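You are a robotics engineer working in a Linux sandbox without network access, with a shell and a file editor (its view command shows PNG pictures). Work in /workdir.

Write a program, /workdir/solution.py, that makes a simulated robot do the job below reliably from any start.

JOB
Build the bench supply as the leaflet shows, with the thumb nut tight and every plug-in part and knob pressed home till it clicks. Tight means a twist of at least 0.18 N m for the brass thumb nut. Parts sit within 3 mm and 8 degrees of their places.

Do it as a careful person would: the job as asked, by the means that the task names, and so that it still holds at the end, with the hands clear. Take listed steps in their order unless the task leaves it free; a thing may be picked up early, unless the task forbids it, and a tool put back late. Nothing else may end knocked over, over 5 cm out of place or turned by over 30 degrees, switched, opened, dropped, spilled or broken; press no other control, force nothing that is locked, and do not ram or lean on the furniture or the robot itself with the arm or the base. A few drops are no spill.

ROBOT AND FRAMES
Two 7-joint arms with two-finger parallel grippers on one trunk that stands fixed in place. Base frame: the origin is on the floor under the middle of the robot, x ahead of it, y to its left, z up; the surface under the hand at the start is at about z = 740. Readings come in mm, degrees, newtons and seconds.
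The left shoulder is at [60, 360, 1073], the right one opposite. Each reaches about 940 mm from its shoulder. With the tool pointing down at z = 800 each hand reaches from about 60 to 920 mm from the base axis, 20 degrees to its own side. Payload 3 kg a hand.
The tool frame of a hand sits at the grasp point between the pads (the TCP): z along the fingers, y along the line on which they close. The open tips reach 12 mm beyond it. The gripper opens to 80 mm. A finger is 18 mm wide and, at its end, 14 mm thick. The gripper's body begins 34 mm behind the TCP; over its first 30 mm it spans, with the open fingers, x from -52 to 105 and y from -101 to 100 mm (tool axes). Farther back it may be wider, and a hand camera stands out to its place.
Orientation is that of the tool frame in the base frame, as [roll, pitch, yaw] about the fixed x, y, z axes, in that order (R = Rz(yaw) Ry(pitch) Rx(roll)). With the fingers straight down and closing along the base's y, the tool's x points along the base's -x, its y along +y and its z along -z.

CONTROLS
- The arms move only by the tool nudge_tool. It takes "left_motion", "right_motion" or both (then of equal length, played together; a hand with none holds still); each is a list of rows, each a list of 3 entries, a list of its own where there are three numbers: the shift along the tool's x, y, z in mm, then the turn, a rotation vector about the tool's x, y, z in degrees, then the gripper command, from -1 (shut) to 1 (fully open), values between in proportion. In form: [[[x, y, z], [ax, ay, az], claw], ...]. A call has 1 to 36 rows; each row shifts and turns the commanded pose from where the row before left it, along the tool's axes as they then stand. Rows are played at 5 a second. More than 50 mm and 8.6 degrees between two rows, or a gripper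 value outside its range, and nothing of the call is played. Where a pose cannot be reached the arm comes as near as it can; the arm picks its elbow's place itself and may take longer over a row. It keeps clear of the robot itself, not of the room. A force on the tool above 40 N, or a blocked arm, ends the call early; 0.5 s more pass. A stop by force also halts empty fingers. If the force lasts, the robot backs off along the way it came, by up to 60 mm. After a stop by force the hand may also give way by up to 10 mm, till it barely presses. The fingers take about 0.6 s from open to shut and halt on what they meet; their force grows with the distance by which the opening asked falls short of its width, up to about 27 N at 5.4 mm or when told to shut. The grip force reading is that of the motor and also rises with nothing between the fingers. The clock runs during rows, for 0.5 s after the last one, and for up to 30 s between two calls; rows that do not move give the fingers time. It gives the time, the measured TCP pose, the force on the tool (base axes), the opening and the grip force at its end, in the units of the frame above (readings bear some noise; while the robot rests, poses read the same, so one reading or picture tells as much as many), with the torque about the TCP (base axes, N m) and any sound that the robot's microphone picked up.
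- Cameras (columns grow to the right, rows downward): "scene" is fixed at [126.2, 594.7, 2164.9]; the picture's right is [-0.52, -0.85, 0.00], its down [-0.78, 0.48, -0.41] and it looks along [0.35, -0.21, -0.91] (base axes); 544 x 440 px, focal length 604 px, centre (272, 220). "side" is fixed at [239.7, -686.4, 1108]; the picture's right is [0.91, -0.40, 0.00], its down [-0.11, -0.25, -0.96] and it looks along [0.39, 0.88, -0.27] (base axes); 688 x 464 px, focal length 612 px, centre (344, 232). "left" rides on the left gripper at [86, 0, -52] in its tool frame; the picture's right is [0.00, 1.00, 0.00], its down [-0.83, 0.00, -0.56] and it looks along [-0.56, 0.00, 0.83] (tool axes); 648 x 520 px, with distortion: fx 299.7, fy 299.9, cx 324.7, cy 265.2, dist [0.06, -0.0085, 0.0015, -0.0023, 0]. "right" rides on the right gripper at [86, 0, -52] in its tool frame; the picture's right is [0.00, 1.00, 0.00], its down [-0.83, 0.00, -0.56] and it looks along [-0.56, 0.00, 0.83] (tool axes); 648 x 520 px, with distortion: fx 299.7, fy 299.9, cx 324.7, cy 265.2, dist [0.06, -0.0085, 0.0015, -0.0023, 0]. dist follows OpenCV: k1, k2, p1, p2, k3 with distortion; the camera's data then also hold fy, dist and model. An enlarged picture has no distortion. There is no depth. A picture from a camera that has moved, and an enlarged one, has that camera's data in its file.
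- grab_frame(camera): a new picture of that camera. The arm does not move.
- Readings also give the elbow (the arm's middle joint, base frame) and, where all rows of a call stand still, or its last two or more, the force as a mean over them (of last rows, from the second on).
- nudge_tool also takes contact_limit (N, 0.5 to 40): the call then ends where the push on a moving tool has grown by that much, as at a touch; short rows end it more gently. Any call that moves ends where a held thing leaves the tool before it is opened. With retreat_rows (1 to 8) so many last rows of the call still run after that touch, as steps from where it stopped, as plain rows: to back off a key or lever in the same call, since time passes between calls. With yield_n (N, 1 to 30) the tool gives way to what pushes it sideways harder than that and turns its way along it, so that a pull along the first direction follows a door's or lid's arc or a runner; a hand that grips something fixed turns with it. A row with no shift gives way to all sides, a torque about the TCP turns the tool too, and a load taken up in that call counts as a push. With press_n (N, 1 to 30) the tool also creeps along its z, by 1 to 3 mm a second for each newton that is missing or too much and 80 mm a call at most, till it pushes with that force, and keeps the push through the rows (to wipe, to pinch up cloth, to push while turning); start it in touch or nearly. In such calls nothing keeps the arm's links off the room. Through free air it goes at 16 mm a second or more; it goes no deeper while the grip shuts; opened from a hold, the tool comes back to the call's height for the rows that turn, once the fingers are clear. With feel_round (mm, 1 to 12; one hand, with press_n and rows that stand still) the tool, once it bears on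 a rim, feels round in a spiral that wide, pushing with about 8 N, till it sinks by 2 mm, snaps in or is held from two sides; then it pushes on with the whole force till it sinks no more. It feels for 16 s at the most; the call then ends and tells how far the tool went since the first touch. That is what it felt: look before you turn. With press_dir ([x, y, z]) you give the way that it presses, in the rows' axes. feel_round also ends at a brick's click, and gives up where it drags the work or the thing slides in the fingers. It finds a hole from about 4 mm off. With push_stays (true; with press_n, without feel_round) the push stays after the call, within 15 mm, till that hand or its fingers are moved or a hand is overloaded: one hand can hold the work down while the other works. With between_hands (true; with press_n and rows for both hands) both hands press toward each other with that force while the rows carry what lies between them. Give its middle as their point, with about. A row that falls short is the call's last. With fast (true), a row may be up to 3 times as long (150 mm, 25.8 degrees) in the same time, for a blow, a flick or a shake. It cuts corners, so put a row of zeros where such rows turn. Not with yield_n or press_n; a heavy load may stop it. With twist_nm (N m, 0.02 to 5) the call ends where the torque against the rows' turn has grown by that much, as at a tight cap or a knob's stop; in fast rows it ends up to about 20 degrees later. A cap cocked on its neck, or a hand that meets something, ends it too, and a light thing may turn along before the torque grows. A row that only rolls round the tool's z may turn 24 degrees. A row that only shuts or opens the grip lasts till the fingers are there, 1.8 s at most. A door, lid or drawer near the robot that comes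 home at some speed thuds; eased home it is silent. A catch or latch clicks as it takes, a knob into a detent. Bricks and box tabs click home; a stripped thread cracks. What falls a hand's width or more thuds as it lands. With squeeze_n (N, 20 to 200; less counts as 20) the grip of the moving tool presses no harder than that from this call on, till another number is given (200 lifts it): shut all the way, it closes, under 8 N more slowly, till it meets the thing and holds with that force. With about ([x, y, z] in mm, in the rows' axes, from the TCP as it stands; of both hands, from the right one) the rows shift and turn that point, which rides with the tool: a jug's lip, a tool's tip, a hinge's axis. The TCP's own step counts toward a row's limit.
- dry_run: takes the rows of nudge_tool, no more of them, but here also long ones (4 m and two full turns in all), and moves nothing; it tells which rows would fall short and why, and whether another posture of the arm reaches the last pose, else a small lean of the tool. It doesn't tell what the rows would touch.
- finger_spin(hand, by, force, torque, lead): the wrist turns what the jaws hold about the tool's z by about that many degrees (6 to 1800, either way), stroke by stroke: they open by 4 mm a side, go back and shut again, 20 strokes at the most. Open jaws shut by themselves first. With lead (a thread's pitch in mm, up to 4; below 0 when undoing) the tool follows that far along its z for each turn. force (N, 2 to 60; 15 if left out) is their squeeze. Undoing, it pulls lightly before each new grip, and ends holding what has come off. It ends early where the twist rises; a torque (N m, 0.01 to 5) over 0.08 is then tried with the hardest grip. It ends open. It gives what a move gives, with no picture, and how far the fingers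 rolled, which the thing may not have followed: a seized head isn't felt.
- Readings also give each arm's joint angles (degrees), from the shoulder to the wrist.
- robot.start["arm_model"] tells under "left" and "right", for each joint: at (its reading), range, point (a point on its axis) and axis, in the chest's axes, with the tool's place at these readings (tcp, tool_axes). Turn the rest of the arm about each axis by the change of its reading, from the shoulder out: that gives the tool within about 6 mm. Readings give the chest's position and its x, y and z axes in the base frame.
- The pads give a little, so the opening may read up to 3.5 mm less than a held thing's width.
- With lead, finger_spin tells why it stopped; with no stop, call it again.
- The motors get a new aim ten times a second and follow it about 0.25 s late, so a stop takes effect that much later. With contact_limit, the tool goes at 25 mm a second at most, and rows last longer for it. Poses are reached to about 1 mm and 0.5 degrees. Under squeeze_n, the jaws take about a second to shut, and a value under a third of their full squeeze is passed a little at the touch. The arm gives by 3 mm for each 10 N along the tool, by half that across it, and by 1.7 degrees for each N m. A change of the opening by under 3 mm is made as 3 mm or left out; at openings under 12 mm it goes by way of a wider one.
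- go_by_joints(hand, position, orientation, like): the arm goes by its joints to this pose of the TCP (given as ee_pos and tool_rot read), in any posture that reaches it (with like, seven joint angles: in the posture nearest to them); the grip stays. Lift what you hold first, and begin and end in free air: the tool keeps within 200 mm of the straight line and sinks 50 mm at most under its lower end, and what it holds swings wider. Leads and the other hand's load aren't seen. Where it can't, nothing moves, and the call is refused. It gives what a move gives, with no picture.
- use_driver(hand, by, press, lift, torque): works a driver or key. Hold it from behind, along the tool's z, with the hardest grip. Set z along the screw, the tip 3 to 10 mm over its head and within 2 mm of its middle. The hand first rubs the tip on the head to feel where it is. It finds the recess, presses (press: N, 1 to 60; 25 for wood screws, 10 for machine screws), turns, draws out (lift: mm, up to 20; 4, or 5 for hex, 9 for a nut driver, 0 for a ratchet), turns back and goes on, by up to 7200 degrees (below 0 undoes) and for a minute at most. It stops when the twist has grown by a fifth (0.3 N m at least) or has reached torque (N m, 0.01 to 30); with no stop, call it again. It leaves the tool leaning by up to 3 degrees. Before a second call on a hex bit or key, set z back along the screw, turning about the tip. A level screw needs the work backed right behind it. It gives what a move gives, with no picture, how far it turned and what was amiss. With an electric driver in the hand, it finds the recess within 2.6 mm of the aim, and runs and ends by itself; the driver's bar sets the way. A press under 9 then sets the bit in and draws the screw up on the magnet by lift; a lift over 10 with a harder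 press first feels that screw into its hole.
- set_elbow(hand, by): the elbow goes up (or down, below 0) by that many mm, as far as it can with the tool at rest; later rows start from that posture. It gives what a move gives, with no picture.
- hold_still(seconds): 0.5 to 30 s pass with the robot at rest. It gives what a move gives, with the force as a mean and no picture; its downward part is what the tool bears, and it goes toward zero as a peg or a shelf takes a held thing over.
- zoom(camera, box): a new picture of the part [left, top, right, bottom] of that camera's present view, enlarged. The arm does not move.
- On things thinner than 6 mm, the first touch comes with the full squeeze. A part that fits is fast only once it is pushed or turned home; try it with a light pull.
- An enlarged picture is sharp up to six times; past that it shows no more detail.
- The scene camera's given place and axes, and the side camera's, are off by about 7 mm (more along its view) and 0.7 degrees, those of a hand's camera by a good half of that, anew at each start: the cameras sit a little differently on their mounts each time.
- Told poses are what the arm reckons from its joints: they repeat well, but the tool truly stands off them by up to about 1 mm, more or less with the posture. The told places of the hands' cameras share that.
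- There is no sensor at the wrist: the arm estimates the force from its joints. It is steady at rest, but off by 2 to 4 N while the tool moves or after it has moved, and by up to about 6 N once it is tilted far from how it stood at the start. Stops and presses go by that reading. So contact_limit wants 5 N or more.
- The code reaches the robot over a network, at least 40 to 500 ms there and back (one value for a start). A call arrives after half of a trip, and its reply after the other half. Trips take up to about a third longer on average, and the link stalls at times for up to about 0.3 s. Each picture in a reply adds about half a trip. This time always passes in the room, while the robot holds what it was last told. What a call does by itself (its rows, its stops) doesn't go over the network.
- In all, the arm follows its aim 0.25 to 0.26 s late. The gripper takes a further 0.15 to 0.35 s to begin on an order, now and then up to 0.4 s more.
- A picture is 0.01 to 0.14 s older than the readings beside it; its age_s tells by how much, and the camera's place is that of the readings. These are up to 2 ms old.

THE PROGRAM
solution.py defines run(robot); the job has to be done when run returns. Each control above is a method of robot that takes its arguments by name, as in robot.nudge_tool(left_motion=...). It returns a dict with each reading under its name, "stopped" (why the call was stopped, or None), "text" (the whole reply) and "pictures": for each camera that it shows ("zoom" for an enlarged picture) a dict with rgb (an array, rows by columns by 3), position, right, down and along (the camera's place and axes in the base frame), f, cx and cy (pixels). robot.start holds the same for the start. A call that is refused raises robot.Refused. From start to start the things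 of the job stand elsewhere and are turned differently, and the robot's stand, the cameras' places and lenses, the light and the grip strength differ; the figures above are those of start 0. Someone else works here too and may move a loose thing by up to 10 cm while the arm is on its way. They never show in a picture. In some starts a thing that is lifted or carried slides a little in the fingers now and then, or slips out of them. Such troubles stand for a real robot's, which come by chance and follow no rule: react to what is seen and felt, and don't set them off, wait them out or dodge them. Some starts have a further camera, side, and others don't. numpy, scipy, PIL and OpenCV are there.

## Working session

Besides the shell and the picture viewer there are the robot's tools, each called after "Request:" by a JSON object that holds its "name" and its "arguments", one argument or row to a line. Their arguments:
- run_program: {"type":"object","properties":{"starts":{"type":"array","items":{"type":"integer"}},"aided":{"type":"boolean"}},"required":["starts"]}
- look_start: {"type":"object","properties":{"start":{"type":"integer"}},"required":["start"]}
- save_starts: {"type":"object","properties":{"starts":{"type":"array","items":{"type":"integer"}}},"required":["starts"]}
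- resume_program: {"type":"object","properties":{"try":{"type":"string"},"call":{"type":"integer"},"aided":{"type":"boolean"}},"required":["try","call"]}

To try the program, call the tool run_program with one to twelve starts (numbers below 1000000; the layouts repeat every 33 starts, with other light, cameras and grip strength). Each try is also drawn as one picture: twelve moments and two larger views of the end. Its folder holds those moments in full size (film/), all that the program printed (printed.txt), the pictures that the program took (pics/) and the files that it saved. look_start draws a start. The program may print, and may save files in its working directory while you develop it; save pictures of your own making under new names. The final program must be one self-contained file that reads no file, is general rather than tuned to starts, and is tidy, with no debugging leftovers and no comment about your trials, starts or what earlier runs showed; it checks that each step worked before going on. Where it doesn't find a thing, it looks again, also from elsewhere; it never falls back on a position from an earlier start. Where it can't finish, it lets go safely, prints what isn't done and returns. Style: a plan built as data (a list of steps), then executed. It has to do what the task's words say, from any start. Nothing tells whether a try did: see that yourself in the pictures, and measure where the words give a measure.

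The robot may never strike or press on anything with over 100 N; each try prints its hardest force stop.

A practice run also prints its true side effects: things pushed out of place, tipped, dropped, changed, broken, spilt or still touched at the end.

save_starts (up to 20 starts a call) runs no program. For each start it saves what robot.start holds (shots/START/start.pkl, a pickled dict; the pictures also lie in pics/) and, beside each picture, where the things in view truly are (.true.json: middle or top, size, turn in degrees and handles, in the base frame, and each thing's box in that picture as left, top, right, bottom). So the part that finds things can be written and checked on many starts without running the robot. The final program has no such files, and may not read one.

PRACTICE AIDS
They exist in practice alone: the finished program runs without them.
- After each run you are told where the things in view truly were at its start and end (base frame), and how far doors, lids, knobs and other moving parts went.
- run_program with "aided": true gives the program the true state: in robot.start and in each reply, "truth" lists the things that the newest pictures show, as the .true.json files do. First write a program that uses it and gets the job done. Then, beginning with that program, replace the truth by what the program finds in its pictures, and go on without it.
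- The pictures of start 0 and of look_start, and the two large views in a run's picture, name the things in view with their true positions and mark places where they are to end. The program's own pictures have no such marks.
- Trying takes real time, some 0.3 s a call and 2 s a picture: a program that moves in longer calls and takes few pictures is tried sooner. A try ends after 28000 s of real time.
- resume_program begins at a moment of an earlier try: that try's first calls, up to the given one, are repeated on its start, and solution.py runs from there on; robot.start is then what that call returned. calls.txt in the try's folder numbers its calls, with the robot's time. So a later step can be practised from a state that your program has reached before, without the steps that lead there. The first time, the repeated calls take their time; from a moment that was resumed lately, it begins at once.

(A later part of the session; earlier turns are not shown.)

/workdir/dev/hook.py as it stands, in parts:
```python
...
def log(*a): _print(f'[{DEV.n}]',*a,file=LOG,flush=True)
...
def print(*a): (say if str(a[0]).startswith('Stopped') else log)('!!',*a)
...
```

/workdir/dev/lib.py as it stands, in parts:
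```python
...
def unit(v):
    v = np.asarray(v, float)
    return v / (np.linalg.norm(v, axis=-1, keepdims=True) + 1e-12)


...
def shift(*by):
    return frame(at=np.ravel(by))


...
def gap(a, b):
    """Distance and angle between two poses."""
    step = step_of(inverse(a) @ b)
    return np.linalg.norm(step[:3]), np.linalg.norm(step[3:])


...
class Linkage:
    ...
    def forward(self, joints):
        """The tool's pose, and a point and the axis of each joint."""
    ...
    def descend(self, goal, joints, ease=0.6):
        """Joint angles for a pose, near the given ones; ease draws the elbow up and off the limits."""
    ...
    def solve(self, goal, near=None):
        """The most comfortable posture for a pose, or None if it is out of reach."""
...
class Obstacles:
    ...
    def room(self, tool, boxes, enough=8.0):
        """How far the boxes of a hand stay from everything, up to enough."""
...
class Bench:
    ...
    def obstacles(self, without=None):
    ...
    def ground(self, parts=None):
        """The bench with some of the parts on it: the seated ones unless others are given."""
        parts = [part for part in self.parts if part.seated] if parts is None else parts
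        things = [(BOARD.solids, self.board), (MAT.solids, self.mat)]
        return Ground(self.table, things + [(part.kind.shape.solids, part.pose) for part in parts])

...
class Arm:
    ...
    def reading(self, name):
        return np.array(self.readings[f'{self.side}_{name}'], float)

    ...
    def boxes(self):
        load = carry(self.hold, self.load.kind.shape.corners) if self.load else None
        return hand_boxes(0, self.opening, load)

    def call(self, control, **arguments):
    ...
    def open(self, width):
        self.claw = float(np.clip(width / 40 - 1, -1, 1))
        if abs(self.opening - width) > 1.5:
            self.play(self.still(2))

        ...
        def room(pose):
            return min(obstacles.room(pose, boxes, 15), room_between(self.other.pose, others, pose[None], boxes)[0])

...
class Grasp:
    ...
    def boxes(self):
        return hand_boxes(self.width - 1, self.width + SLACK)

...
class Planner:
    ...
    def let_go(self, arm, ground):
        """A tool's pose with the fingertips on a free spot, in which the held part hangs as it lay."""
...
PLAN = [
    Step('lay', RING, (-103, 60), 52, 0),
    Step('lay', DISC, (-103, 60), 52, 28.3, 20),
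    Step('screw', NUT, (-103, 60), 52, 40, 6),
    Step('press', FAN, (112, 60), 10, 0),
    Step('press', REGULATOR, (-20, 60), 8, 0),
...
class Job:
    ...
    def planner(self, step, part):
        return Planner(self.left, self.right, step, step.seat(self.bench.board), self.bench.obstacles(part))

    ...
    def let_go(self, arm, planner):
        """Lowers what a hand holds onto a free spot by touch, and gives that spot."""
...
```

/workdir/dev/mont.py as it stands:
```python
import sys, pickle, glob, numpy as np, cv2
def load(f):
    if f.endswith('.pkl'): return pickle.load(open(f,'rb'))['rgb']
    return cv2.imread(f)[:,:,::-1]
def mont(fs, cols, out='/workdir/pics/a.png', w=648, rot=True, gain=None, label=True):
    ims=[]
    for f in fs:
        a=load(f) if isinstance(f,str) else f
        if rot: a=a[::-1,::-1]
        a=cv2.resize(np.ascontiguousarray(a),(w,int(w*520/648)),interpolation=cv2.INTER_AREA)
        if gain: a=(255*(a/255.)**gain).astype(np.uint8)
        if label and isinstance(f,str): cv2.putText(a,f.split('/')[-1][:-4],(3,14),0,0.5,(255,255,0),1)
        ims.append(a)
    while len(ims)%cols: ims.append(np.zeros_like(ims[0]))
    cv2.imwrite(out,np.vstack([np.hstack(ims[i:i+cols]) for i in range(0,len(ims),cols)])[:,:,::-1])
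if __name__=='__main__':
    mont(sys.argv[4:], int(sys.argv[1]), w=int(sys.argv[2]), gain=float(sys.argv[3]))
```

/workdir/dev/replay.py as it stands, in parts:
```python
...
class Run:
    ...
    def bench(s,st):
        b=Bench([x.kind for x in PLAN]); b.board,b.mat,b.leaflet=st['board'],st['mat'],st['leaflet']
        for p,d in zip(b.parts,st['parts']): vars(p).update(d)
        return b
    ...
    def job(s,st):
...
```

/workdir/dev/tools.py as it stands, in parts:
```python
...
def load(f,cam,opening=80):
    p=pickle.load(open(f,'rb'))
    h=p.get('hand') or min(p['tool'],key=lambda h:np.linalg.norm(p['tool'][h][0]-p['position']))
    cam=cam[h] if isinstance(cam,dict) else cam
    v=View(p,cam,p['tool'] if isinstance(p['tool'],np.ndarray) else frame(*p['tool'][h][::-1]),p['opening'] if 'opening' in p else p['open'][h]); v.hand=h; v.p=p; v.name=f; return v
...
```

```bash
cd /workdir/dev && sed -n '/^\[10[3-8]\]/p' ../runs/023_start8/log.txt | cut -c1-250; cat > t.py <<'EOF'
from replay import *
for name,n in (('023_start8/',107),('023_start16/',185)):
    r=Run(name); st=r.states[n]; j=r.job(st); a=j.left
    q=a.reading('joint angles'); print(name,q,a.linkage.low,a.linkage.high, 'room',j.bench.obstacles().room(a.pose,a.boxes(),15))
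    print('fk gap',gap(a.linkage.forward(q)[0],a.pose))
    pose=a.pose
    for way in range(4):
        qq=q; out=[]
        for length in range(15,181,15):
            inward=unit(np.r_[a.linkage.points[0,:2]*[1,.5]+[300,0]-pose[:2,3],0])
            p=shift(length*unit((Z,-pose[:3,2],Z+inward,Z+3*inward)[way]))@pose
            qq=a.linkage.descend(p,qq,ease=0)
            if qq is None: out.append('X'); break
            out.append(round(float(j.bench.obstacles().room(p,a.boxes(),15))))
        print(way,out)
    if n==107:
        step=PLAN[1]; a.up=a.pose[2,:3]; pl=j.planner(step,a.load); tool=pl.let_go(a,j.bench.ground()); goal=shift(0,0,1.5*a.load.kind.radius+20)@tool
        print('goal',goal[:3,3],a.linkage.solve(goal),j.bench.obstacles().room(goal,a.boxes(),15))
EOF
python3 t.py
```

```text
[103]    nudge_tool left n2  t182 p[841.2 574.8 785.4] r[-179.9   20.1  179.8] F[-0.6  4.8  0.3] q o27.7 g0.0  
[104]    nudge_tool left n2  t183 p[841.3 575.8 784.2] r[-179.9   20.   179.8] F[0.1 4.7 0.7] q o27.7 g0.1  
[105]    nudge_tool left n6 {'contact_limit': 8} t184 p[849.1 575.5 762.1] r[-179.9   20.1 -179.7] F[-0.7  2.2 -0.5] q o27.7 g0.0  
[106]    nudge_tool left n3  t186 p[849.4 576.  762. ] r[ 179.7   20.2 -179.8] F[-1.4  2.9  0.5] q o19.5 g26.2  
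[107]    nudge_tool left n2  t187 p[849.2 575.8 806.7] r[ 179.7   20.2 -179.8] F[ 0.7  2.6 -0.1] q o19.5 g25.6  
[107] == let_go clamp disc real 317s
[107] !! clamp disc: no clear way for the left hand
[107] == recover clamp disc real 317s
[108]    nudge_tool left n2  t188 p[849.3 575.7 806.6] r[ 179.7   20.2 -179.8] F[ 0.7  2.5 -0.1] q o19.5 g25.7  
023_start8/ [-20.   61.6   6.2  67.9   0.8  31.3 -18.4] [-164.  -99. -164.    6. -164.  -33. -209.] [164.  99. 164. 174. 164. 179. 119.] room 15.0
fk gap (np.float64(0.3861020929902477), np.float64(0.1071301510606524))
0 [15, 15, 15, 15, 15, 15, 15, 15, 15, 15, 15, 15]
1 [15, 15, 15, 15, 15, 15, 15, 15, 15, 15, 15, 15]
2 [15, 15, 15, 15, 15, 15, 15, 15, 15, 15, 15, 15]
3 [15, 15, 15, 15, 15, 15, 15, 15, 15, 15, 15, 15]
goal [389.53 129.93 812.11] None 15.0
023_start16/ [ -64.1   86.1   88.5  106.9  -86.7   87.3 -208.8] [-164.  -99. -164.    6. -164.  -33. -209.] [164.  99. 164. 174. 164. 179. 119.] room 15.0
fk gap (np.float64(0.8140534141306406), np.float64(0.08412638817443818))
0 ['X']
1 ['X']
2 ['X']
3 ['X']
```

```bash
cd /workdir && grep -E '==|!!|find|part ' runs/023_start4/log.txt | awk '{n=substr($1,2)+0} (n>=255 && n<=560)' | cut -c1-170 | head -90
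```

```text
[265] == fit regulator real 904s
[286] == pick regulator real 944s
[290] part regulator 0.63/0.92 at [ 745.  -252.9  751.2] moved [1.2 1.2] err[-0.   0.1  0.2] tilt 90.3/90
[293] part regulator 0.24/0.82 at [ 745.9 -256.1  764.6] moved [13.8 77.2] err[73.9  3.9 13.6] tilt 103.5/90
[297] find 1/1 1s: regulator 0.96 [ 672. -260.  751.] t94
[297] find 0/0 0s: 
[297] !! regulator: the regulator is not where it was seen
[297] == recover regulator real 963s
[299] == pick regulator real 964s
[301] part regulator 0.62/0.93 at [ 671.8 -259.8  751. ] moved [0.7 3.9] err[-0.2  0.2 -0. ] tilt 90.3/90
[303] part regulator 0.43/0.96 at [ 672.1 -259.6  751.4] moved [0.4 0.3] err[0.1 0.4 0.4] tilt 90.0/90
[303] part regulator 0.56/0.95 at [ 672.1 -259.8  751.5] moved [0.2 0.2] err[0.1 0.2 0.5] tilt 90.2/90
[309] == hand_over regulator real 982s
[311] !! regulator: the right hand was stopped: stopped (right hand): the held thing left the tool; the commanded pose is now the measured one
[311] == recover regulator real 986s
[320] find 1/1 1s: regulator 0.53 [497. 167. 765.] t92
[320] find 1/1 2s: regulator 0.44 [ 494. -145.  766.] t83
[320] == pick regulator real 997s
[324] part regulator 0.25/0.83 at [ 489.6 -150.7  776.9] moved [12.6 52.5] err[-186.4 -365.7  -11.1] tilt 115.6/0
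[328] find 1/1 0s: regulator 0.56 [ 654. -196.  773.] t92
[328] find 1/1 0s: regulator 0.56 [ 654. -196.  773.] t92
[328] !! regulator: the regulator is not where it was seen
[328] == recover regulator real 1012s
[330] == pick regulator real 1013s
[332] part regulator 0.28/0.89 at [ 658.7 -201.   777.6] moved [ 8.6 20.2] err[ -17.3 -416.   -10.4] tilt 80.4/0
[336] find 0/1 0s: 
[336] find 0/1 0s: 
[336] !! regulator: the regulator is not where it was seen
[336] == recover regulator real 1020s
[360] find 1/1 2s: regulator 0.86 [894. 760. 765.] t85
[360] == pick regulator real 1041s
[362] part regulator 0.24/0.83 at [888.3 751.8 763.9] moved [  9.8 179.3] err[212.3 536.8 -24.1] tilt 83.8/0
[362] find 0/1 0s: 
[362] find 0/1 0s: 
[362] !! regulator: the regulator is not where it was seen
[362] == recover regulator real 1084s
[388] find 1/1 1s: regulator 0.90 [695. 761. 763.] t90
[388] == pick regulator real 1107s
[390] part regulator 0.08/0.17 at [694.1 760.4 762.4] moved [1.4 5. ] err[ 18.1 545.4 -25.6] tilt 90.1/0
[393] find 0/1 0s: 
[393] find 0/1 0s: 
[393] !! regulator: the regulator is not where it was seen
[393] == recover regulator real 1113s
[418] find 1/1 3s: regulator 0.93 [729. 762. 763.] t89
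[418] == pick regulator real 1137s
[420] part regulator 0.08/0.13 at [729.6 760.  763. ] moved [1.6 4. ] err[ 53.6 545.  -25. ] tilt 89.8/0
[423] find 1/1 1s: regulator 1.04 [893. 752. 768.] t135
[423] find 0/0 0s: 
[423] !! regulator: the regulator is not where it was seen
[423] == recover regulator real 1144s
[425] == pick regulator real 1146s
[427] part regulator 0.40/0.82 at [898.4 748.9 767.5] moved [ 5.7 12.3] err[222.4 533.9 -20.5] tilt 124.9/0
[427] find 0/1 0s: 
[427] find 0/1 0s: 
[427] !! regulator: the regulator is not where it was seen
[427] == recover regulator real 1185s
[453] find 1/1 3s: regulator 0.95 [689. 759. 769.] t108
[453] == pick regulator real 1211s
[455] part regulator 0.14/0.10 at [681.1 757.5 764.5] moved [  8.7 177.2] err[  5.1 542.5 -23.5] tilt 93.3/0
[458] find 1/1 0s: regulator 0.43 [824. 726. 765.] t101
[458] find 1/1 0s: regulator 0.43 [824. 726. 765.] t101
[458] !! regulator: the regulator is not where it was seen
[458] == recover regulator real 1219s
[460] == pick regulator real 1220s
[462] part regulator 0.38/0.83 at [823.1 744.3 767.3] moved [ 18.4 177.3] err[147.1 529.3 -20.7] tilt 112.7/0
[465] find 1/1 2s: regulator 0.52 [800. 729. 767.] t105
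[465] find 1/1 1s: regulator 0.52 [800. 729. 767.] t105
[465] !! regulator: the regulator is not where it was seen
[465] == recover regulator real 1249s
[467] == pick regulator real 1251s
[471] part regulator -0.03/0.22 at [803.9 735.5 761.8] moved [  9.4 101.8] err[127.9 520.5 -26.2] tilt 89.2/0
[475] find 1/1 3s: regulator 1.01 [911. 757. 765.] t86
[475] find 0/0 0s: 
[475] !! regulator: the regulator is not where it was seen
[475] == recover regulator real 1264s
[477] == pick regulator real 1266s
[479] part regulator 0.40/0.83 at [925.4 752.3 764. ] moved [ 15.4 178.7] err[249.4 537.3 -24. ] tilt 95.2/0
[479] find 0/1 0s: 
[479] find 0/1 0s: 
[479] !! regulator: the regulator is not where it was seen
[479] == recover regulator real 1310s
[505] find 1/1 3s: regulator 0.50 [497. 550. 779.] t87
[505] == pick regulator real 1336s
[508] part regulator 0.25/0.83 at [490.3 550.5 779.9] moved [ 6.9 29. ] err[180.3 285.5  19.9] tilt 86.7/0
[512] find 1/1 2s: regulator 0.46 [476. 373. 760.] t85
[512] find 1/1 2s: regulator 0.46 [476. 373. 760.] t85
[512] !! regulator: the regulator is not where it was seen
[512] == recover regulator real 1348s
[514] == pick regulator real 1350s
[518] part regulator 0.24/0.83 at [483.1 386.  777.7] moved [ 23.3 176. ] err[173.1 121.   17.7] tilt 76.5/0
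```

```bash
cd /workdir && sed -n '/^\[3\(09\|1[0-9]\)\]/p' runs/023_start4/log.txt | cut -c1-200; grep -E '==|!!|find|part |plan' runs/023_start4/log.txt | awk '{n=substr($1,2)+0} (n>=520 && n<=590)' | cut -c1-170; ls runs/023_start4/o0388* runs/023_start4/o0320* runs/023_start4/o0475*
```

```text
[309] held regulator 0.53/0.97 moved [-0.1  0.1  0.   0.2  0.1 -0.2] err[-0.2 -0.7 -0.4] tilt 90.2/90 0.1s
[309] == hand_over regulator real 982s
[310]    go_by_joints right n0  t688 p[553.1 -79.3 842.9] r[178.1  25.7 -87. ] F[-0.2 -0.6 -1.8] q[  25   23    1  125   49   32 -109] o39.1 g33.2  
[311]    go_by_joints right n0  t690 p[399.9  25.7 875.8] r[178.6  44.6 -91.3] F[ 0.7 -0.7 -1.8] q[  42   11    2  139  100   30 -136] o0.0 g16.0 stopped (right hand): the held thing left the tool; th
[311] !! regulator: the right hand was stopped: stopped (right hand): the held thing left the tool; the commanded pose is now the measured one
[311] == recover regulator real 986s
[312]    nudge_tool left n2  t691 p[380.4 569.8 990.3] r[179.9   0.  179.9] F[ 0.2 -1.1  0.3] q o46.0 g0.0  
[313]    nudge_tool right n2  t692 p[400.   25.7 875.8] r[178.7  44.6 -91.2] F[ 0.7 -0.5 -1.8] q o0.0 g24.5  
[314]    go_by_joints right n0  t694 p[ 484.2 -229.7  955.7] r[ 163.    26.2 -132.9] F[ 0.5 -1.8 -0.8] q[ 10  -8   0 150  50  39 -80] o0.0 g24.1  
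[315]    go_by_joints right n0  t697 p[ 380.1 -500.5  990.2] r[-179.9    0.   179.9] F[-1.1  0.3 -0.3] q[-24 -29   0 160   0  48 -23] o0.0 g24.2  
[316]    go_by_joints left n0  t700 p[482.9 316.7 979.1] r[-179.2   -9.6  139.9] F[-0.1 -1.4  0.3] q[  7  -9   0 142  -5  55 -29] o46.0 g0.1  
[317]    go_by_joints left n0  t702 p[392.4  32.  955. ] r[-180.   -19.9  100.6] F[ 1.9  0.  -0.2] q[ 45   4   2 128 -11  64 -24] o46.0 g0.1  
[319]    go_by_joints left n0  t704 p[391.7  21.9 955.6] r[-180.   -19.5  170.7] F[-0.2  0.4  1.4] q[ 42   5   0 128  11  63  26] o46.0 g0.1  
[524] find 1/1 0s: regulator 0.76 [309. 264. 760.] t2
[524] find 0/0 0s: 
[524] !! regulator: the regulator is not where it was seen
[524] == recover regulator real 1365s
[526] == pick regulator real 1366s
[526] plan pick left top w22 lean15 c2.3 at [310.  264.1 775.3] g[-1.   0.  15.2] 2.6s
[528] part regulator 0.31/0.98 at [309.5 264.1 760. ] moved [0.6 2. ] err[-0.5 -0.9 -0. ] tilt 0.4/0
[528] plan pick left top w22 lean15 c2.3 at [310.2 263.5 775.2] g[-1.   0.  15.2] 0.8s
[531] part regulator 0.27/0.94 at [310.  264.3 760. ] moved [0.4 0.2] err[-0.  -0.7 -0. ] tilt 0.2/0
[531] part regulator 0.32/0.96 at [309.7 264.5 760.3] moved [0.5 0.3] err[-0.3 -0.5  0.3] tilt 0.3/0
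[531] plan pick left top w22 lean15 c2.0 at [310.3 263.8 775.5] g[-1.   0.  15.2] 0.3s
[538] == fit regulator real 1383s
[555] == pick rectifier real 1419s
[555] plan pick left side w28 lean49 c10.3 at [511.3 593.8 767.6] g[-0.  14.3  0.8] 1.4s
[558] part rectifier 0.48/0.96 at [512.3 604.6 754.7] moved [2.9 5.1] err[ 0.3 -0.4 -0.3] tilt 37.3/38
[558] plan pick left top w28 lean22 c3.9 at [512.5 611.1 767.2] g[-0.   2.4 13.8] 0.4s
[562] part rectifier 0.61/0.96 at [512.  605.5 754.1] moved [ 1.1 89.5] err[-0.   0.5 -0.9] tilt 37.9/38
[562] part rectifier 0.56/0.92 at [511.9 604.9 755.4] moved [ 1.5 90.6] err[-0.1 -0.1  0.4] tilt 38.5/38
[562] plan pick left top w28 lean9 c11.5 at [512.1 608.5 766.6] g[ 0.  -4.1 11. ] 0.8s
[565] part rectifier 0.74/0.99 at [512.1 605.1 754.9] moved [0.6 2.8] err[ 0.1  0.1 -0.1] tilt 35.7/38
[565] part rectifier 0.69/0.96 at [512.  605.1 755.1] moved [ 0.3 90.1] err[-0.   0.1  0.1] tilt 37.8/38
[565] plan pick left top w28 lean23 c3.9 at [512.4 611.7 767.5] g[-0.   2.4 13.8] 0.6s
[568] part rectifier 0.59/0.96 at [511.9 605.4 754.4] moved [0.7 0.5] err[-0.1  0.4 -0.6] tilt 38.2/38
[568] part rectifier 0.68/0.95 at [511.9 605.1 755.2] moved [ 0.7 90.1] err[-0.1  0.1  0.2] tilt 38.2/38
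[568] plan pick left top w28 lean23 c3.6 at [512.3 611.8 767.5] g[-0.   2.4 13.8] 0.3s
[578] == fit rectifier real 1451s
runs/023_start4/o0320_find0.jpg
runs/023_start4/o0320_find1.jpg
runs/023_start4/o0388_find0.jpg
runs/023_start4/o0388_find1.jpg
runs/023_start4/o0388_find2.jpg
runs/023_start4/o0388_find3.jpg
runs/023_start4/o0388_find4.jpg
runs/023_start4/o0388_find5.jpg
runs/023_start4/o0388_find6.jpg
runs/023_start4/o0388_find7.jpg
runs/023_start4/o0388_find8.jpg
runs/023_start4/o0388_find9.jpg
runs/023_start4/o0475_find0.jpg
runs/023_start4/o0475_find1.jpg
```

```bash
cd /workdir && rm -f pics/a.png && python3 dev/mont.py 4 1800 1 runs/023_start4/o0388_find[4-9].jpg runs/023_start4/o0475_find*.jpg runs/023_start4/o0320_find*.jpg runs/023_start4/o0524_find*.jpg 2>&1 | tail -1; ls runs/023_start4/o0524*
```

```text
runs/023_start4/o0524_find0.jpg
runs/023_start4/o0524_find1.jpg
```

View /workdir/pics/a.png

```text
read_image /workdir/pics/a.png failed: ret.returncode=1, ret.stderr=b'convert: the picture is 7200x4332 pixels; each side may be at most 4096\n'
```

```bash
cd /workdir && rm -f pics/a.png && python3 dev/mont.py 4 480 1 runs/023_start4/o0388_find[4-9].jpg runs/023_start4/o0475_find*.jpg runs/023_start4/o0320_find*.jpg runs/023_start4/o0524_find*.jpg 2>&1 | tail -1
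```

```text
(no output)
```

View /workdir/pics/a.png

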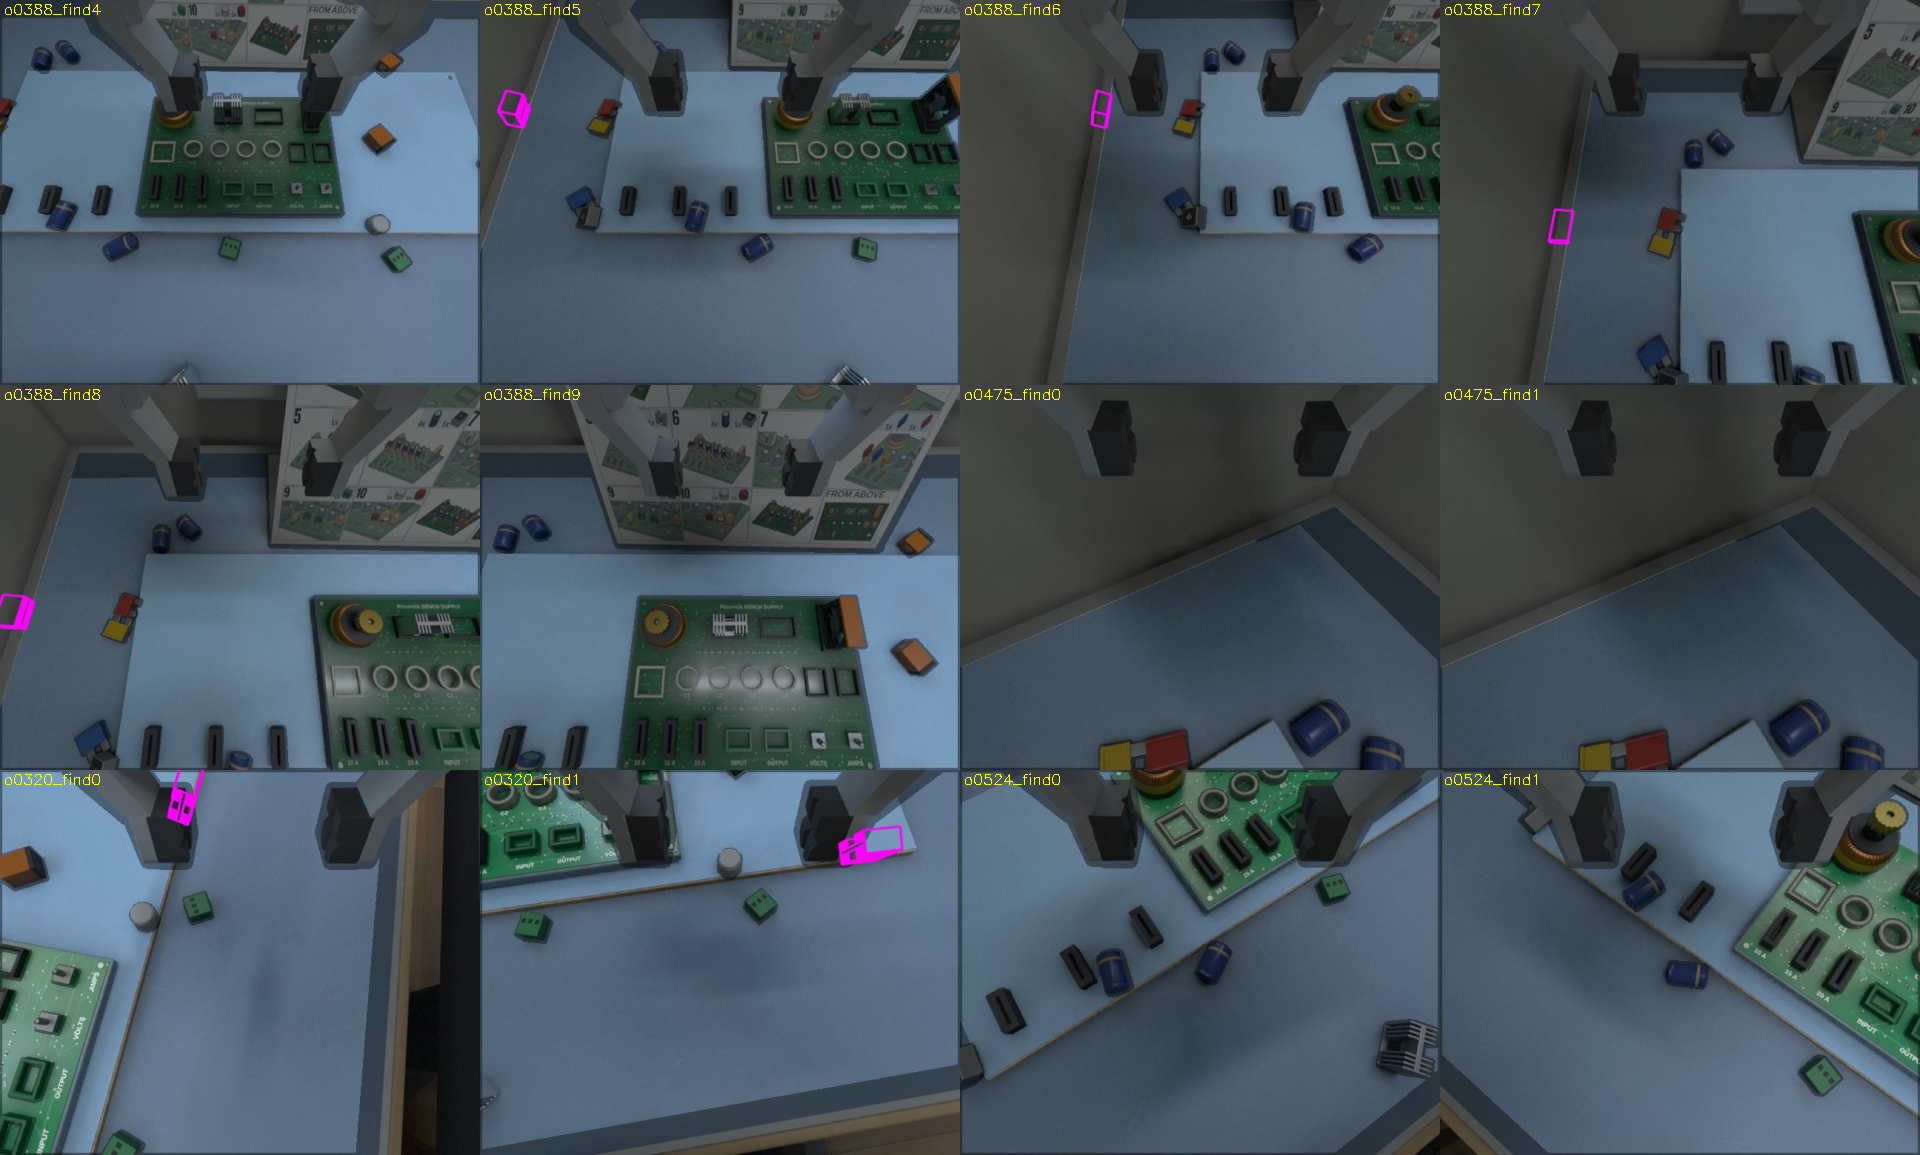

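```bash
cd /workdir && cat > dev/slips.py <<'EOF'
import re,glob,sys,numpy as np
for f in sorted(glob.glob('/workdir/runs/0[12]*/log.txt')):
    L=open(f).read().split('\n')
    for i,l in enumerate(L):
        if 'left the tool' in l and '!!' not in l and ' p[' in l:
            m=re.search(r'^\[(\d+)\] +(\w+) (\w+) n(\d+).* t(\d+) p\[([^\]]*)\] r\[([^\]]*)\]',l); n,call,h=m[1],m[2],m[3]; p=np.array(m[6].split(),float)
            prev=next(k for k in L[i-1::-1] if f' {h} n' in k and ' p[' in k); pp=np.array(re.search(r' p\[([^\]]*)\]',prev)[1].split(),float)
            stage=next(k for k in L[i::-1] if '==' in k).split('==')[1].split(' real')[0]
            nxt=next((k for k in L[i:] if 'settled' in k),'')
            mm=re.search(r'^\[(\d+)\] +settled \[([^\]]*)\]',nxt); q=np.array(mm[2].split(),float) if mm else np.zeros(3)
            print(f.split('/')[-2][1:],n,call[:5],h[0],stage,'from',pp.round().astype(int),'to',p.round().astype(int),'-> n',mm and mm[1],q.round().astype(int),'d',int(np.linalg.norm((q-p)[:2])))
EOF
python3 dev/slips.py
```

```text
14_start1 258 nudge l  put_down regulator from [714  42 814] to [583  47 804] -> n 267 [598  50 763] d 15
14_start2 306 nudge r  pick capacitor from [446 347 758] to [446 348 802] -> n 316 [543 497 765] d 177
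14_start4 368 nudge r  hand_over capacitor from [357 100 800] to [399  30 854] -> n 377 [837 530 751] d 664
14_start4 405 nudge r  hand_over capacitor from [ 366 -127  801] to [380 -56 826] -> n 414 [818 573 751] d 766
14_start4 450 nudge r  hand_over capacitor from [384  -2 884] to [ 386  -60 1055] -> n 460 [390 140 758] d 199
14_start7 89 nudge l  pick clamp disc from [637 709 756] to [637 709 801] -> n 96 [637 709 746] d 0
14_start7 312 nudge r  hand_over regulator from [395  26 878] to [396  26 880] -> n None [0 0 0] d 397
14_start9 83 nudge l  pick ring transformer from [894 560 762] to [894 560 807] -> n 91 [901 561 753] d 7
14_start9 187 nudge r  hand_over fan from [382 -10 876] to [381 -63 996] -> n 197 [445 199 749] d 269
14_start9 221 nudge l  fit fan from [406  59 876] to [717  82 890] -> n 231 [634  66 802] d 84
16_start0 188 go_by r  hand_over regulator from [454 -49 802] to [418 -24 801] -> n 199 [746 296 763] d 458
16_start2 867 go_by r  hand_over terminal from [517  51 817] to [507  51 816] -> n 878 [732 222 760] d 282
16_start7 430 nudge l  pick capacitor from [707 495 771] to [706 494 816] -> n 438 [790 519 763] d 87
16_start9 604 go_by l  fit capacitor from [523  50 862] to [656 140 892] -> n 612 [624  84 780] d 64
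16_start9 657 go_by r  hand_over capacitor from [377  20 800] to [400  27 814] -> n 669 [400 -35 757] d 62
17_start2 89 go_by r  hand_over regulator from [410  20 837] to [400  21 846] -> n 103 [ 584 -143  763] d 247
21_start13 293 go_by l  fit regulator from [531  86 859] to [634 129 889] -> n 303 [664 140 787] d 31
21_start14 512 nudge r  pick capacitor from [374 164 756] to [373 164 801] -> n 524 [414 681 751] d 518
21_start14 535 go_by l  put_down capacitor from [422 686 830] to [454 622 829] -> n 545 [384  81 751] d 545
21_start14 622 go_by r  hand_over capacitor from [380 100 824] to [392  59 838] -> n 636 [406 214 751] d 155
21_start14 698 nudge r  pick relay from [575  42 768] to [575  42 813] -> n 711 [493 -88 761] d 154
21_start9 73 nudge l  fit ring transformer from [721 302 885] to [720 302 856] -> n 82 [725 297 781] d 6
21_start9 278 go_by r  hand_over regulator from [ 693 -143  816] to [580 -30 830] -> n 289 [576 -10 771] d 21
21_start9 1063 go_by l  fit terminal from [400  50 828] to [437  62 832] -> n 1075 [340  15 746] d 107
23_start12 176 nudge r  pick fan from [764  43 770] to [764  42 816] -> n 190 [758  37 761] d 7
23_start18 961 go_by l  fit terminal from [400  50 828] to [445  87 833] -> n 973 [517  46 759] d 82
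23_start19 459 go_by l  put_down capacitor from [552 509 812] to [437  57 816] -> n 468 [615 640 751] d 609
23_start2 599 nudge r  pick relay from [476 151 766] to [476 152 811] -> n 612 [456 -44 750] d 196
23_start4 311 go_by r  hand_over regulator from [553 -79 843] to [400  26 876] -> n 528 [310 264 760] d 255
23_start4 842 go_by r  hand_over capacitor from [400  -4 846] to [ 475 -239  940] -> n 855 [397 142 751] d 388
23_start4 866 go_by r  hand_over capacitor from [386  88 832] to [400  27 871] -> n 880 [400  13 751] d 14
23_start4 1215 go_by l  let_go yellow fuse from [611 285 861] to [430 115 871] -> n None [0 0 0] d 444
23_start6 293 nudge l  fit regulator from [676 150 875] to [676 150 829] -> n None [0 0 0] d 692
```

```bash
cd /workdir && sed -n '/^\[12\(0[5-9]\|1[0-9]\)\]/p' runs/023_start4/log.txt | cut -c1-220; grep -E 'find ' runs/023_start4/log.txt | awk '{n=substr($1,2)+0} (n>=1215)' | cut -c1-100 | head -30; sed -n '/^\[8\(3[6-9]\|4[0-4]\)\]/p' runs/023_start4/log.txt | cut -c1-220
```

```text
[1205]    nudge_tool left n2  t2349 p[687.1 615.7 833.7] r[-179.9   -9.8 -170.1] F[-1.8 -1.3  0. ] q o49.0 g0.1  
[1206]    go_by_joints left n0  t2352 p[676.5 619.8 799.9] r[ 179.9   -0.1 -110. ] F[-1.9 -1.1  2.4] q[-22  42   0  98   1  39  46] o49.0 g0.1  
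[1207] part yellow fuse 0.69/0.81 at [677.  621.6 743.8] moved [2.1 2.3] 
[1207] part yellow fuse 0.73/0.83 at [676.7 620.8 744.8] moved [1.3 0.4] 
[1207]   settled [676.4 620.7 745.1] 
[1207] plan pick NONE 0.0s
[1207] snatch left askew w34 lean0 c0.8 at [676.4 620.7 754.2] g[-9.1  0.   0.1] 0.7s
[1208]    nudge_tool left n2  t2354 p[676.5 619.7 799.8] r[ 179.9   -0.2 -110.2] F[-2.  -1.1  2.2] q o39.1 g0.2  
[1209]    nudge_tool left n2  t2355 p[676.6 620.7 777.6] r[-180.     0.3 -109.7] F[-1.2 -1.5  1.7] q o39.1 g0.0  
[1210]    nudge_tool left n6 {'contact_limit': 8} t2357 p[677.1 621.2 753.9] r[ 179.9   -0.1 -110.2] F[-1.2 -0.9  0.7] q o39.1 g0.0  
[1211]    nudge_tool left n3  t2359 p[677.1 621.2 754. ] r[ 179.9   -0.1 -110.2] F[-1.1 -0.7  0.7] q o31.5 g32.9  
[1212]    nudge_tool left n2  t2360 p[676.3 621.5 799.3] r[ 179.9   -0.2 -110.2] F[-0.9 -0.9  1.3] q o31.5 g33.2  
[1212] == let_go yellow fuse real 2835s
[1213]    nudge_tool left n2  t2362 p[676.2 621.6 829.4] r[ 179.9   -0.2 -110.2] F[-2.2 -1.6  1.8] q o31.5 g33.2  
[1214]    go_by_joints left n0  t2364 p[610.7 284.6 860.9] r[-179.8   -0.2 -144.7] F[-0.6  0.1  1.2] q[  8  20   0 126   1  33  42] o31.5 g33.0  
[1215]    go_by_joints left n0  t2366 p[429.6 115.1 870.7] r[ 179.8    0.8 -173.9] F[-0.4 -2.2  3.3] q[ 33   4   0 148  -1  26  40] o0.0 g24.7 stopped (left hand): the held thing left the tool; the commanded pose is now 
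[1215] !! yellow fuse: the left hand was stopped: stopped (left hand): the held thing left the tool; the commanded pose is now the measured one
[1215] == recover yellow fuse real 2841s
[1216]    nudge_tool left n2  t2367 p[431.9 116.9 869.5] r[ 179.8    0.6 -173.6] F[-1.  -1.9  2.5] q o0.0 g24.4  heard: thud, thud, thud
[1217]    go_by_joints left n0  t2369 p[423.8 120.6 955.5] r[-179.9  -19.6  111.8] F[ 0.2 -1.4  0.3] q[ 33   0   3 135 -11  62 -24] o0.0 g24.6  
[1219]    go_by_joints left n0  t2372 p[425.5 109.9 955.8] r[ 180.   -19.7 -178.2] F[ 0.6 -0.9  1.6] q[ 29   0   1 133  11  62  25] o0.0 g24.4  
[1220] find 0/1 1s: 
[1220] find 0/1 1s: 
[1245] find 0/1 2s: 
[1269] find 1/1 2s: yellow fu 0.53 [883. 755. 756.] t89
[1269] find 1/1 1s: yellow fu 0.66 [660. 108. 842.] t69
[1275] find 0/1 0s: 
[1275] find 1/1 1s: yellow fu 0.34 [601. 115. 821.] t95
[1289] find 0/1 0s: 
[1289] find 0/1 1s: 
[1314] find 0/1 2s: 
[1338] find 1/1 2s: yellow fu 0.53 [885. 754. 757.] t89
[1338] find 1/1 2s: yellow fu 0.51 [674. 188. 825.] t91
[1350] find 0/1 0s: 
[1350] find 0/1 1s: 
[1376] find 1/1 2s: yellow fu 0.55 [905. 758. 758.] t77
[1379] find 0/1 0s: 
[1379] find 0/1 0s: 
[1405] find 0/1 2s: 
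[1429] find 1/1 2s: yellow fu 0.46 [855. 754. 756.] t89
[1429] find 1/1 2s: yellow fu 0.49 [665. 128. 798.] t101
[1435] find 0/1 0s: 
[1435] find 1/1 1s: yellow fu 0.42 [612. 213. 820.] t89
[1448] find 0/1 0s: 
[1448] find 0/1 1s: 
[1473] find 0/1 2s: 
[1497] find 0/1 2s: 
[1497] find 1/1 2s: yellow fu 0.45 [630. 174. 819.] t83
[1508] find 0/1 0s: 
[1508] find 0/1 1s: 
[1533] find 0/1 2s: 
[836]    nudge_tool left n2  t1688 p[399.8  66.7 845.4] r[-178.6   45.6   90.7] F[-2.9 -1.3  2.1] q o28.5 g0.0  
[837]    nudge_tool left n2  t1688 p[400.4  67.5 846.5] r[-179.1   45.2   90.9] F[-2.6 -0.2  2.4] q o28.5 g0.1  
[838]    nudge_tool left n7 {'contact_limit': 8} t1691 p[400.6  49.4 828.6] r[-179.2   45.7   90.4] F[-2.4  0.8  2.8] q o28.5 g0.1  
[839]    nudge_tool left n3  t1692 p[400.4  49.4 828.6] r[-179.1   45.7   90.4] F[-3.9  0.6  3.1] q o21.3 g33.0  
[840]    nudge_tool right n2  t1694 p[400.1  27.7 814.3] r[179.5  44.9 -90.8] F[-0.7 -1.4 -1.5] q o28.9 g0.1  
[841]    nudge_tool right n4 {'contact_limit': 15} t1696 p[399.6  -4.2 845.8] r[179.5  45.  -90.8] F[-0.3 -1.2 -2.5] q o28.9 g0.1  
[842]    go_by_joints right n0  t1699 p[ 475.  -238.9  940. ] r[ 160.5   26.3 -133.2] F[-0.4 -0.8 -1. ] q[  8  -7   0 150  52  41 -84] o28.9 g0.0 stopped (left hand): the held thing left the tool; the commanded pose is n
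[842] !! capacitor: the right hand was stopped: stopped (left hand): the held thing left the tool; the commanded pose is now the measured one
[842] == recover capacitor real 2076s
[843]    nudge_tool left n2  t1700 p[400.8  49.2 828.4] r[-179.2   45.7   90.4] F[-1.8  0.7  2.2] q o0.0 g26.2  
[844]    go_by_joints right n0  t1702 p[ 379.5 -500.4  990.8] r[-179.8    0.2  179.9] F[-1.  -0.6 -0.3] q[-24 -29   0 160   0  48 -23] o28.9 g0.1  
```

```bash
cd /workdir && rm -f pics/a.png && python3 dev/mont.py 3 640 1 runs/023_start6/o0298_find*.jpg runs/023_start6/o0304_part*.jpg runs/023_start2/final0.jpg runs/023_start12/final0.jpg runs/023_start18/final70.jpg; cat src/c_things.py
```

```text
# ---------------------------------------------------------------- things

@dataclass
class Paint:
    """Ranges of hue, saturation and light (the bench has 1), and how unlike the bench it looks."""
    hue: tuple
    saturation: tuple
    light: tuple = (0, 99)
    contrast: float = 1.0


ANY_HUE = (-360, 360)
BENCH = Paint((195, 232), (0.22, 0.46), (0.5, 99))
PAINTS = {
    'red': Paint((-20, 9), (0.3, 2)),
    'orange': Paint((9, 31), (0.3, 2), (0.65, 99)),
    'copper': Paint((10, 36), (0.4, 2)),
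    'yellow': Paint((33, 66), (0.3, 2)),
    'brass': Paint((30, 66), (0.3, 2)),
    'gold': Paint((-20, 70), (-1, 2), (0.7, 99), 0.5),
    'green': Paint((110, 165), (0.25, 2), (0.55, 99)),
    'blue': Paint((205, 245), (0.48, 2)),
    'black': Paint(ANY_HUE, (-1, 0.21), (0, 0.95), 0.7),
    'grey': Paint(ANY_HUE, (-1, 0.21), (0, 1.5), 0.7),
    'silver': Paint(ANY_HUE, (-1, 0.21), (0.6, 99), 0.15),
    'white': Paint(ANY_HUE, (-1, 0.23), (1.1, 99), 0.4),
    'laminate': Paint((100, 175), (0.14, 2)),
    'paper': Paint(ANY_HUE, (-1, 0.22), (0.6, 99)),
}


def block(x, y, low, high, paint=None, at=(0, 0), **more):
    return cuboid((x, y, high - low), (*at, (low + high) / 2), paint, **more)


def ring_solids():
    arc = [(19.9 + 8.3 * np.sin(a), 8.3 * (1 - np.cos(a))) for a in np.radians([0, 22, 45, 68, 90])]
    return [lathed(arc + [(r, 28.3 - z) for r, z in arc], 'copper'), drum(28.3, 9, 19, 'yellow')]


def regulator_solids():
    fins = [block(1.4, 22, 2.5, 40, 'silver', (side * x, 0))
            for side in (-1, 1) for x in (7.3, 11.3, 15.3, 19.3)]
    return fins + [block(40, 22, 0, 2.5, 'silver'), block(38, 4.4, 2.5, 40, 'silver'),
                   block(10, 12, 9, 24.5, 'black')]


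def fuse_solids(paint):
    blades = [block(0.9, 8, 0, 11.2, 'silver', (0, y)) for y in (-9, 9)]
    return blades + [block(9.2, 29.4, 11.2, 30.2, paint, bevel=0.8), block(10.4, 30.4, 30.2, 32.3, paint, bevel=0.6)]


def terminal_solids():
    holes = [block(4.4, 14.1, 12, 17, 'black', (x, 0)) for x in (-7, 0, 7)]
    screws = [drum(2.1, 22, 23.3, 'silver', at=(x, 0, 0), sides=12) for x in (-7, 0, 7)]
    return [block(22.1, 14, 0, 23, 'green', bevel=0.8)] + holes + screws


def knob_solids(paint):
    return [drum(11, 0, 14.2, paint), lathed([(10.9, 14.2), (10.9, 17), (9.8, 18.2)], paint),
            drum(3.4, -0.05, 1, 'black')]


class Kind:
    """A sort of part. Its frame is at its middle, with z up as it sits on the board.

    turns is in how many ways it fits when turned about z. grips are where the jaws may take it:
    (direction in degrees from x, width, half the breadth of the face, its lowest and highest z)."""

    def __init__(self, name, solids, turns, grips):
        self.name, self.height = name, max(solid.corners[:, 2].max() for solid in solids)
        self.shape = Shape([solid.moved(shift(0, 0, -self.height / 2)) for solid in solids], 1, 2)
        self.round = turns > 4
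        self.turns = np.array([turn(Z, 360 * k / turns) for k in range(turns)])
        self.grips = [(*grip[:3], grip[3] - self.height / 2, grip[4] - self.height / 2) for grip in grips]
        rim = self.shape.corners[ConvexHull(self.shape.corners).vertices]
        self.rim = np.vstack([rim[::len(rim) // 40 + 1], self.shape.edge[draw(np.ones(len(self.shape.edge)), 60)]])
        self.radius = np.linalg.norm(rim, axis=1).max()

    def rests_on(self, rest):
        """Whether the part stays put when it is set down turned like this."""
        points = carry(rest, self.shape.surface)
        foot = points[points[:, 2] < points[:, 2].min() + 1.2]
        return np.ptp(foot[:, :2], axis=0).min() > 0.26 * np.ptp(points[:, 2])


def fuse(paint):
    return Kind(paint + ' fuse', fuse_solids(paint), 2, [(0, 10, 14, 12, 32), (90, 30, 4.4, 12, 32)])


def knob(paint):
    return Kind(paint + ' knob', knob_solids(paint), 24, [(0, 22, 2, 0, 17)])


RING = Kind('ring transformer', ring_solids(), 24, [(0, 56, 2, 6, 22)])
DISC = Kind('clamp disc', [drum(23.05, 0, 2.3, 'black'), drum(11.1, 2.3, 11.3, 'black'), drum(3.5, -0.05, 11.35)],
            24, [(0, 22, 2, 3, 11.3), (0, 46, 2, 0, 2.3)])
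NUT = Kind('thumb nut', [drum(8, 0, 4.4, 'brass'), drum(13.3, 4.4, 15, 'brass'), drum(3.7, -0.05, 15.05)],
           24, [(0, 27.6, 2, 5, 15)])
FAN = Kind('fan', [block(17.7, 53.9, 0, 59.6, 'black'), block(17.5, 54.1, 59.6, 63.9, 'orange', bevel=0.8)],
           2, [(0, 18, 27, 0, 64), (90, 54, 9, 0, 64)])
REGULATOR = Kind('regulator', regulator_solids(), 2, [(0, 40, 11, 0, 40), (90, 22, 20, 0, 40)])
CAPACITOR = Kind('capacitor', [lathed([(10.2, 0), (11, 0.9), (11, 35.1), (10, 36.1)], 'blue'),
                               drum(11.06, 27.05, 29.7, 'gold'), drum(7.9, 35, 36.15, 'silver')],
                 24, [(0, 22, 2, 1, 35)])
RECTIFIER = Kind('rectifier', [block(28.25, 28.25, 0, 16, 'silver', bevel=1), block(24.9, 24.9, 15, 16.2, 'grey'),
                               drum(4, 15, 16.3, 'silver')], 4, [(0, 28, 14, 0, 16)])
RELAY = Kind('relay', [block(20, 26, 0, 4.8, 'black', bevel=0.4), block(20, 26, 4.8, 33.9, 'orange', bevel=0.8)],
             2, [(0, 20, 13, 0, 34), (90, 26, 10, 0, 34)])
RED_FUSE, BLUE_FUSE, YELLOW_FUSE = fuse('red'), fuse('blue'), fuse('yellow')
TERMINAL = Kind('terminal', terminal_solids(), 2, [(0, 22, 7, 0, 23), (90, 14, 11, 0, 23)])
RED_KNOB, WHITE_KNOB = knob('red'), knob('white')


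def walled(u, v, x, y, high, paint=None, wall=3.0):
    """A socket: four walls round a pocket."""
    return [solid for side in (-1, 1) for solid in (
        block(wall, y, 0, high, paint, (u + side * (x - wall) / 2, v)),
        block(x - 2 * wall, wall, 0, high, paint, (u, v + side * (y - wall) / 2)))]


def fittings():
    """What stands on the empty board; its frame has x to the right and y to the back."""
    solids = [lathed([(3, 13), (3, 50), (1.6, 52)], at=(-103, 60, 0)),
              lathed([(7.8, 0), (7.8, 9.5), (5, 13)], 'black', at=(-103, 60, 0))]
    solids += walled(112, 60, 25, 61, 10, 'black') + walled(-118, -6, 35, 35, 5, 'paper')
    solids += [drum(14.5, 0, 7, at=(u, -2, 0)) for u in (-72, -32, 8, 48)]
    solids += [block(12.3, 37, 0, 13, 'black', (u, -64)) for u in (-122, -88, -54)]
    for regulator, relay, terminal, pot in ((-20, 87, -10, 80), (45, 125, 34, 122)):
        solids += walled(regulator, 60, 47, 29, 8, 'black') + walled(relay, -6, 27, 33, 8, 'black')
        solids += walled(terminal, -66, 29, 21, 8)
        solids += [block(14.8, 14.8, 0, 8.7, None, (pot, -66)),
                   lathed([(2.9, 8.7), (2.9, 17.5), (1.5, 21)], at=(pot, -66, 0))]
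    return solids


FITTINGS = fittings()
BOARD = Shape([block(286, 196, -1.6, 0, 'laminate'), block(292, 202, -16, -1.6, outlined=False)] + FITTINGS, 3, 4)
STANDS = [block(37, 12.3, 0, 13, 'black', (-103, y)) for y in (204, 280, 356)]
MAT = Shape([block(300, 800, -12, 0, bevel=1.5)] + STANDS, 5, 4)
TABLE_TOP = block(680, 1157, -13, -12, at=(-30, -11.5))
SILL = Shape([block(60, 1100, 85, 150, at=(368, 0))], 12, 16)
WALLS = (385, 605)
LEAFLET_ON_MAT = shift(241, -12, 121) @ turn(Y, 30)
LEAFLET_FOOT = block(190, 426, -1, 6).moved(turn(Y, -30) @ shift(18, 0, -130))
LEAFLET = Shape([block(2, 424, -149, 149, 'paper')], 6, 8)


def finger_solids(opening):
    """The two pads and then the rest of the fingers, in the tool's frame."""
    def link(side, *sections):
        return np.array([(sign * x, side * (opening / 2 + y), z)
                         for x, near, far, z in sections for sign in (-1, 1) for y in (near, far)])
    pads = [Solid(link(side, (8.8, 0, 9, -5.8), (8.8, 0, 9, 9.4)), 'black') for side in (-1, 1)]
    return pads + [Solid(link(side, *sections), outlined=False) for side in (-1, 1) for sections in (
        [(8.6, 9, 14.5, -5.8), (8.6, 9, 13, 9.2)],
        [(8.6, 9, 15, -5.8), (10.5, 19, 27, -22)],
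        [(10.5, 11, 27, -22), (10.5, 11, 27, -42)])]
```

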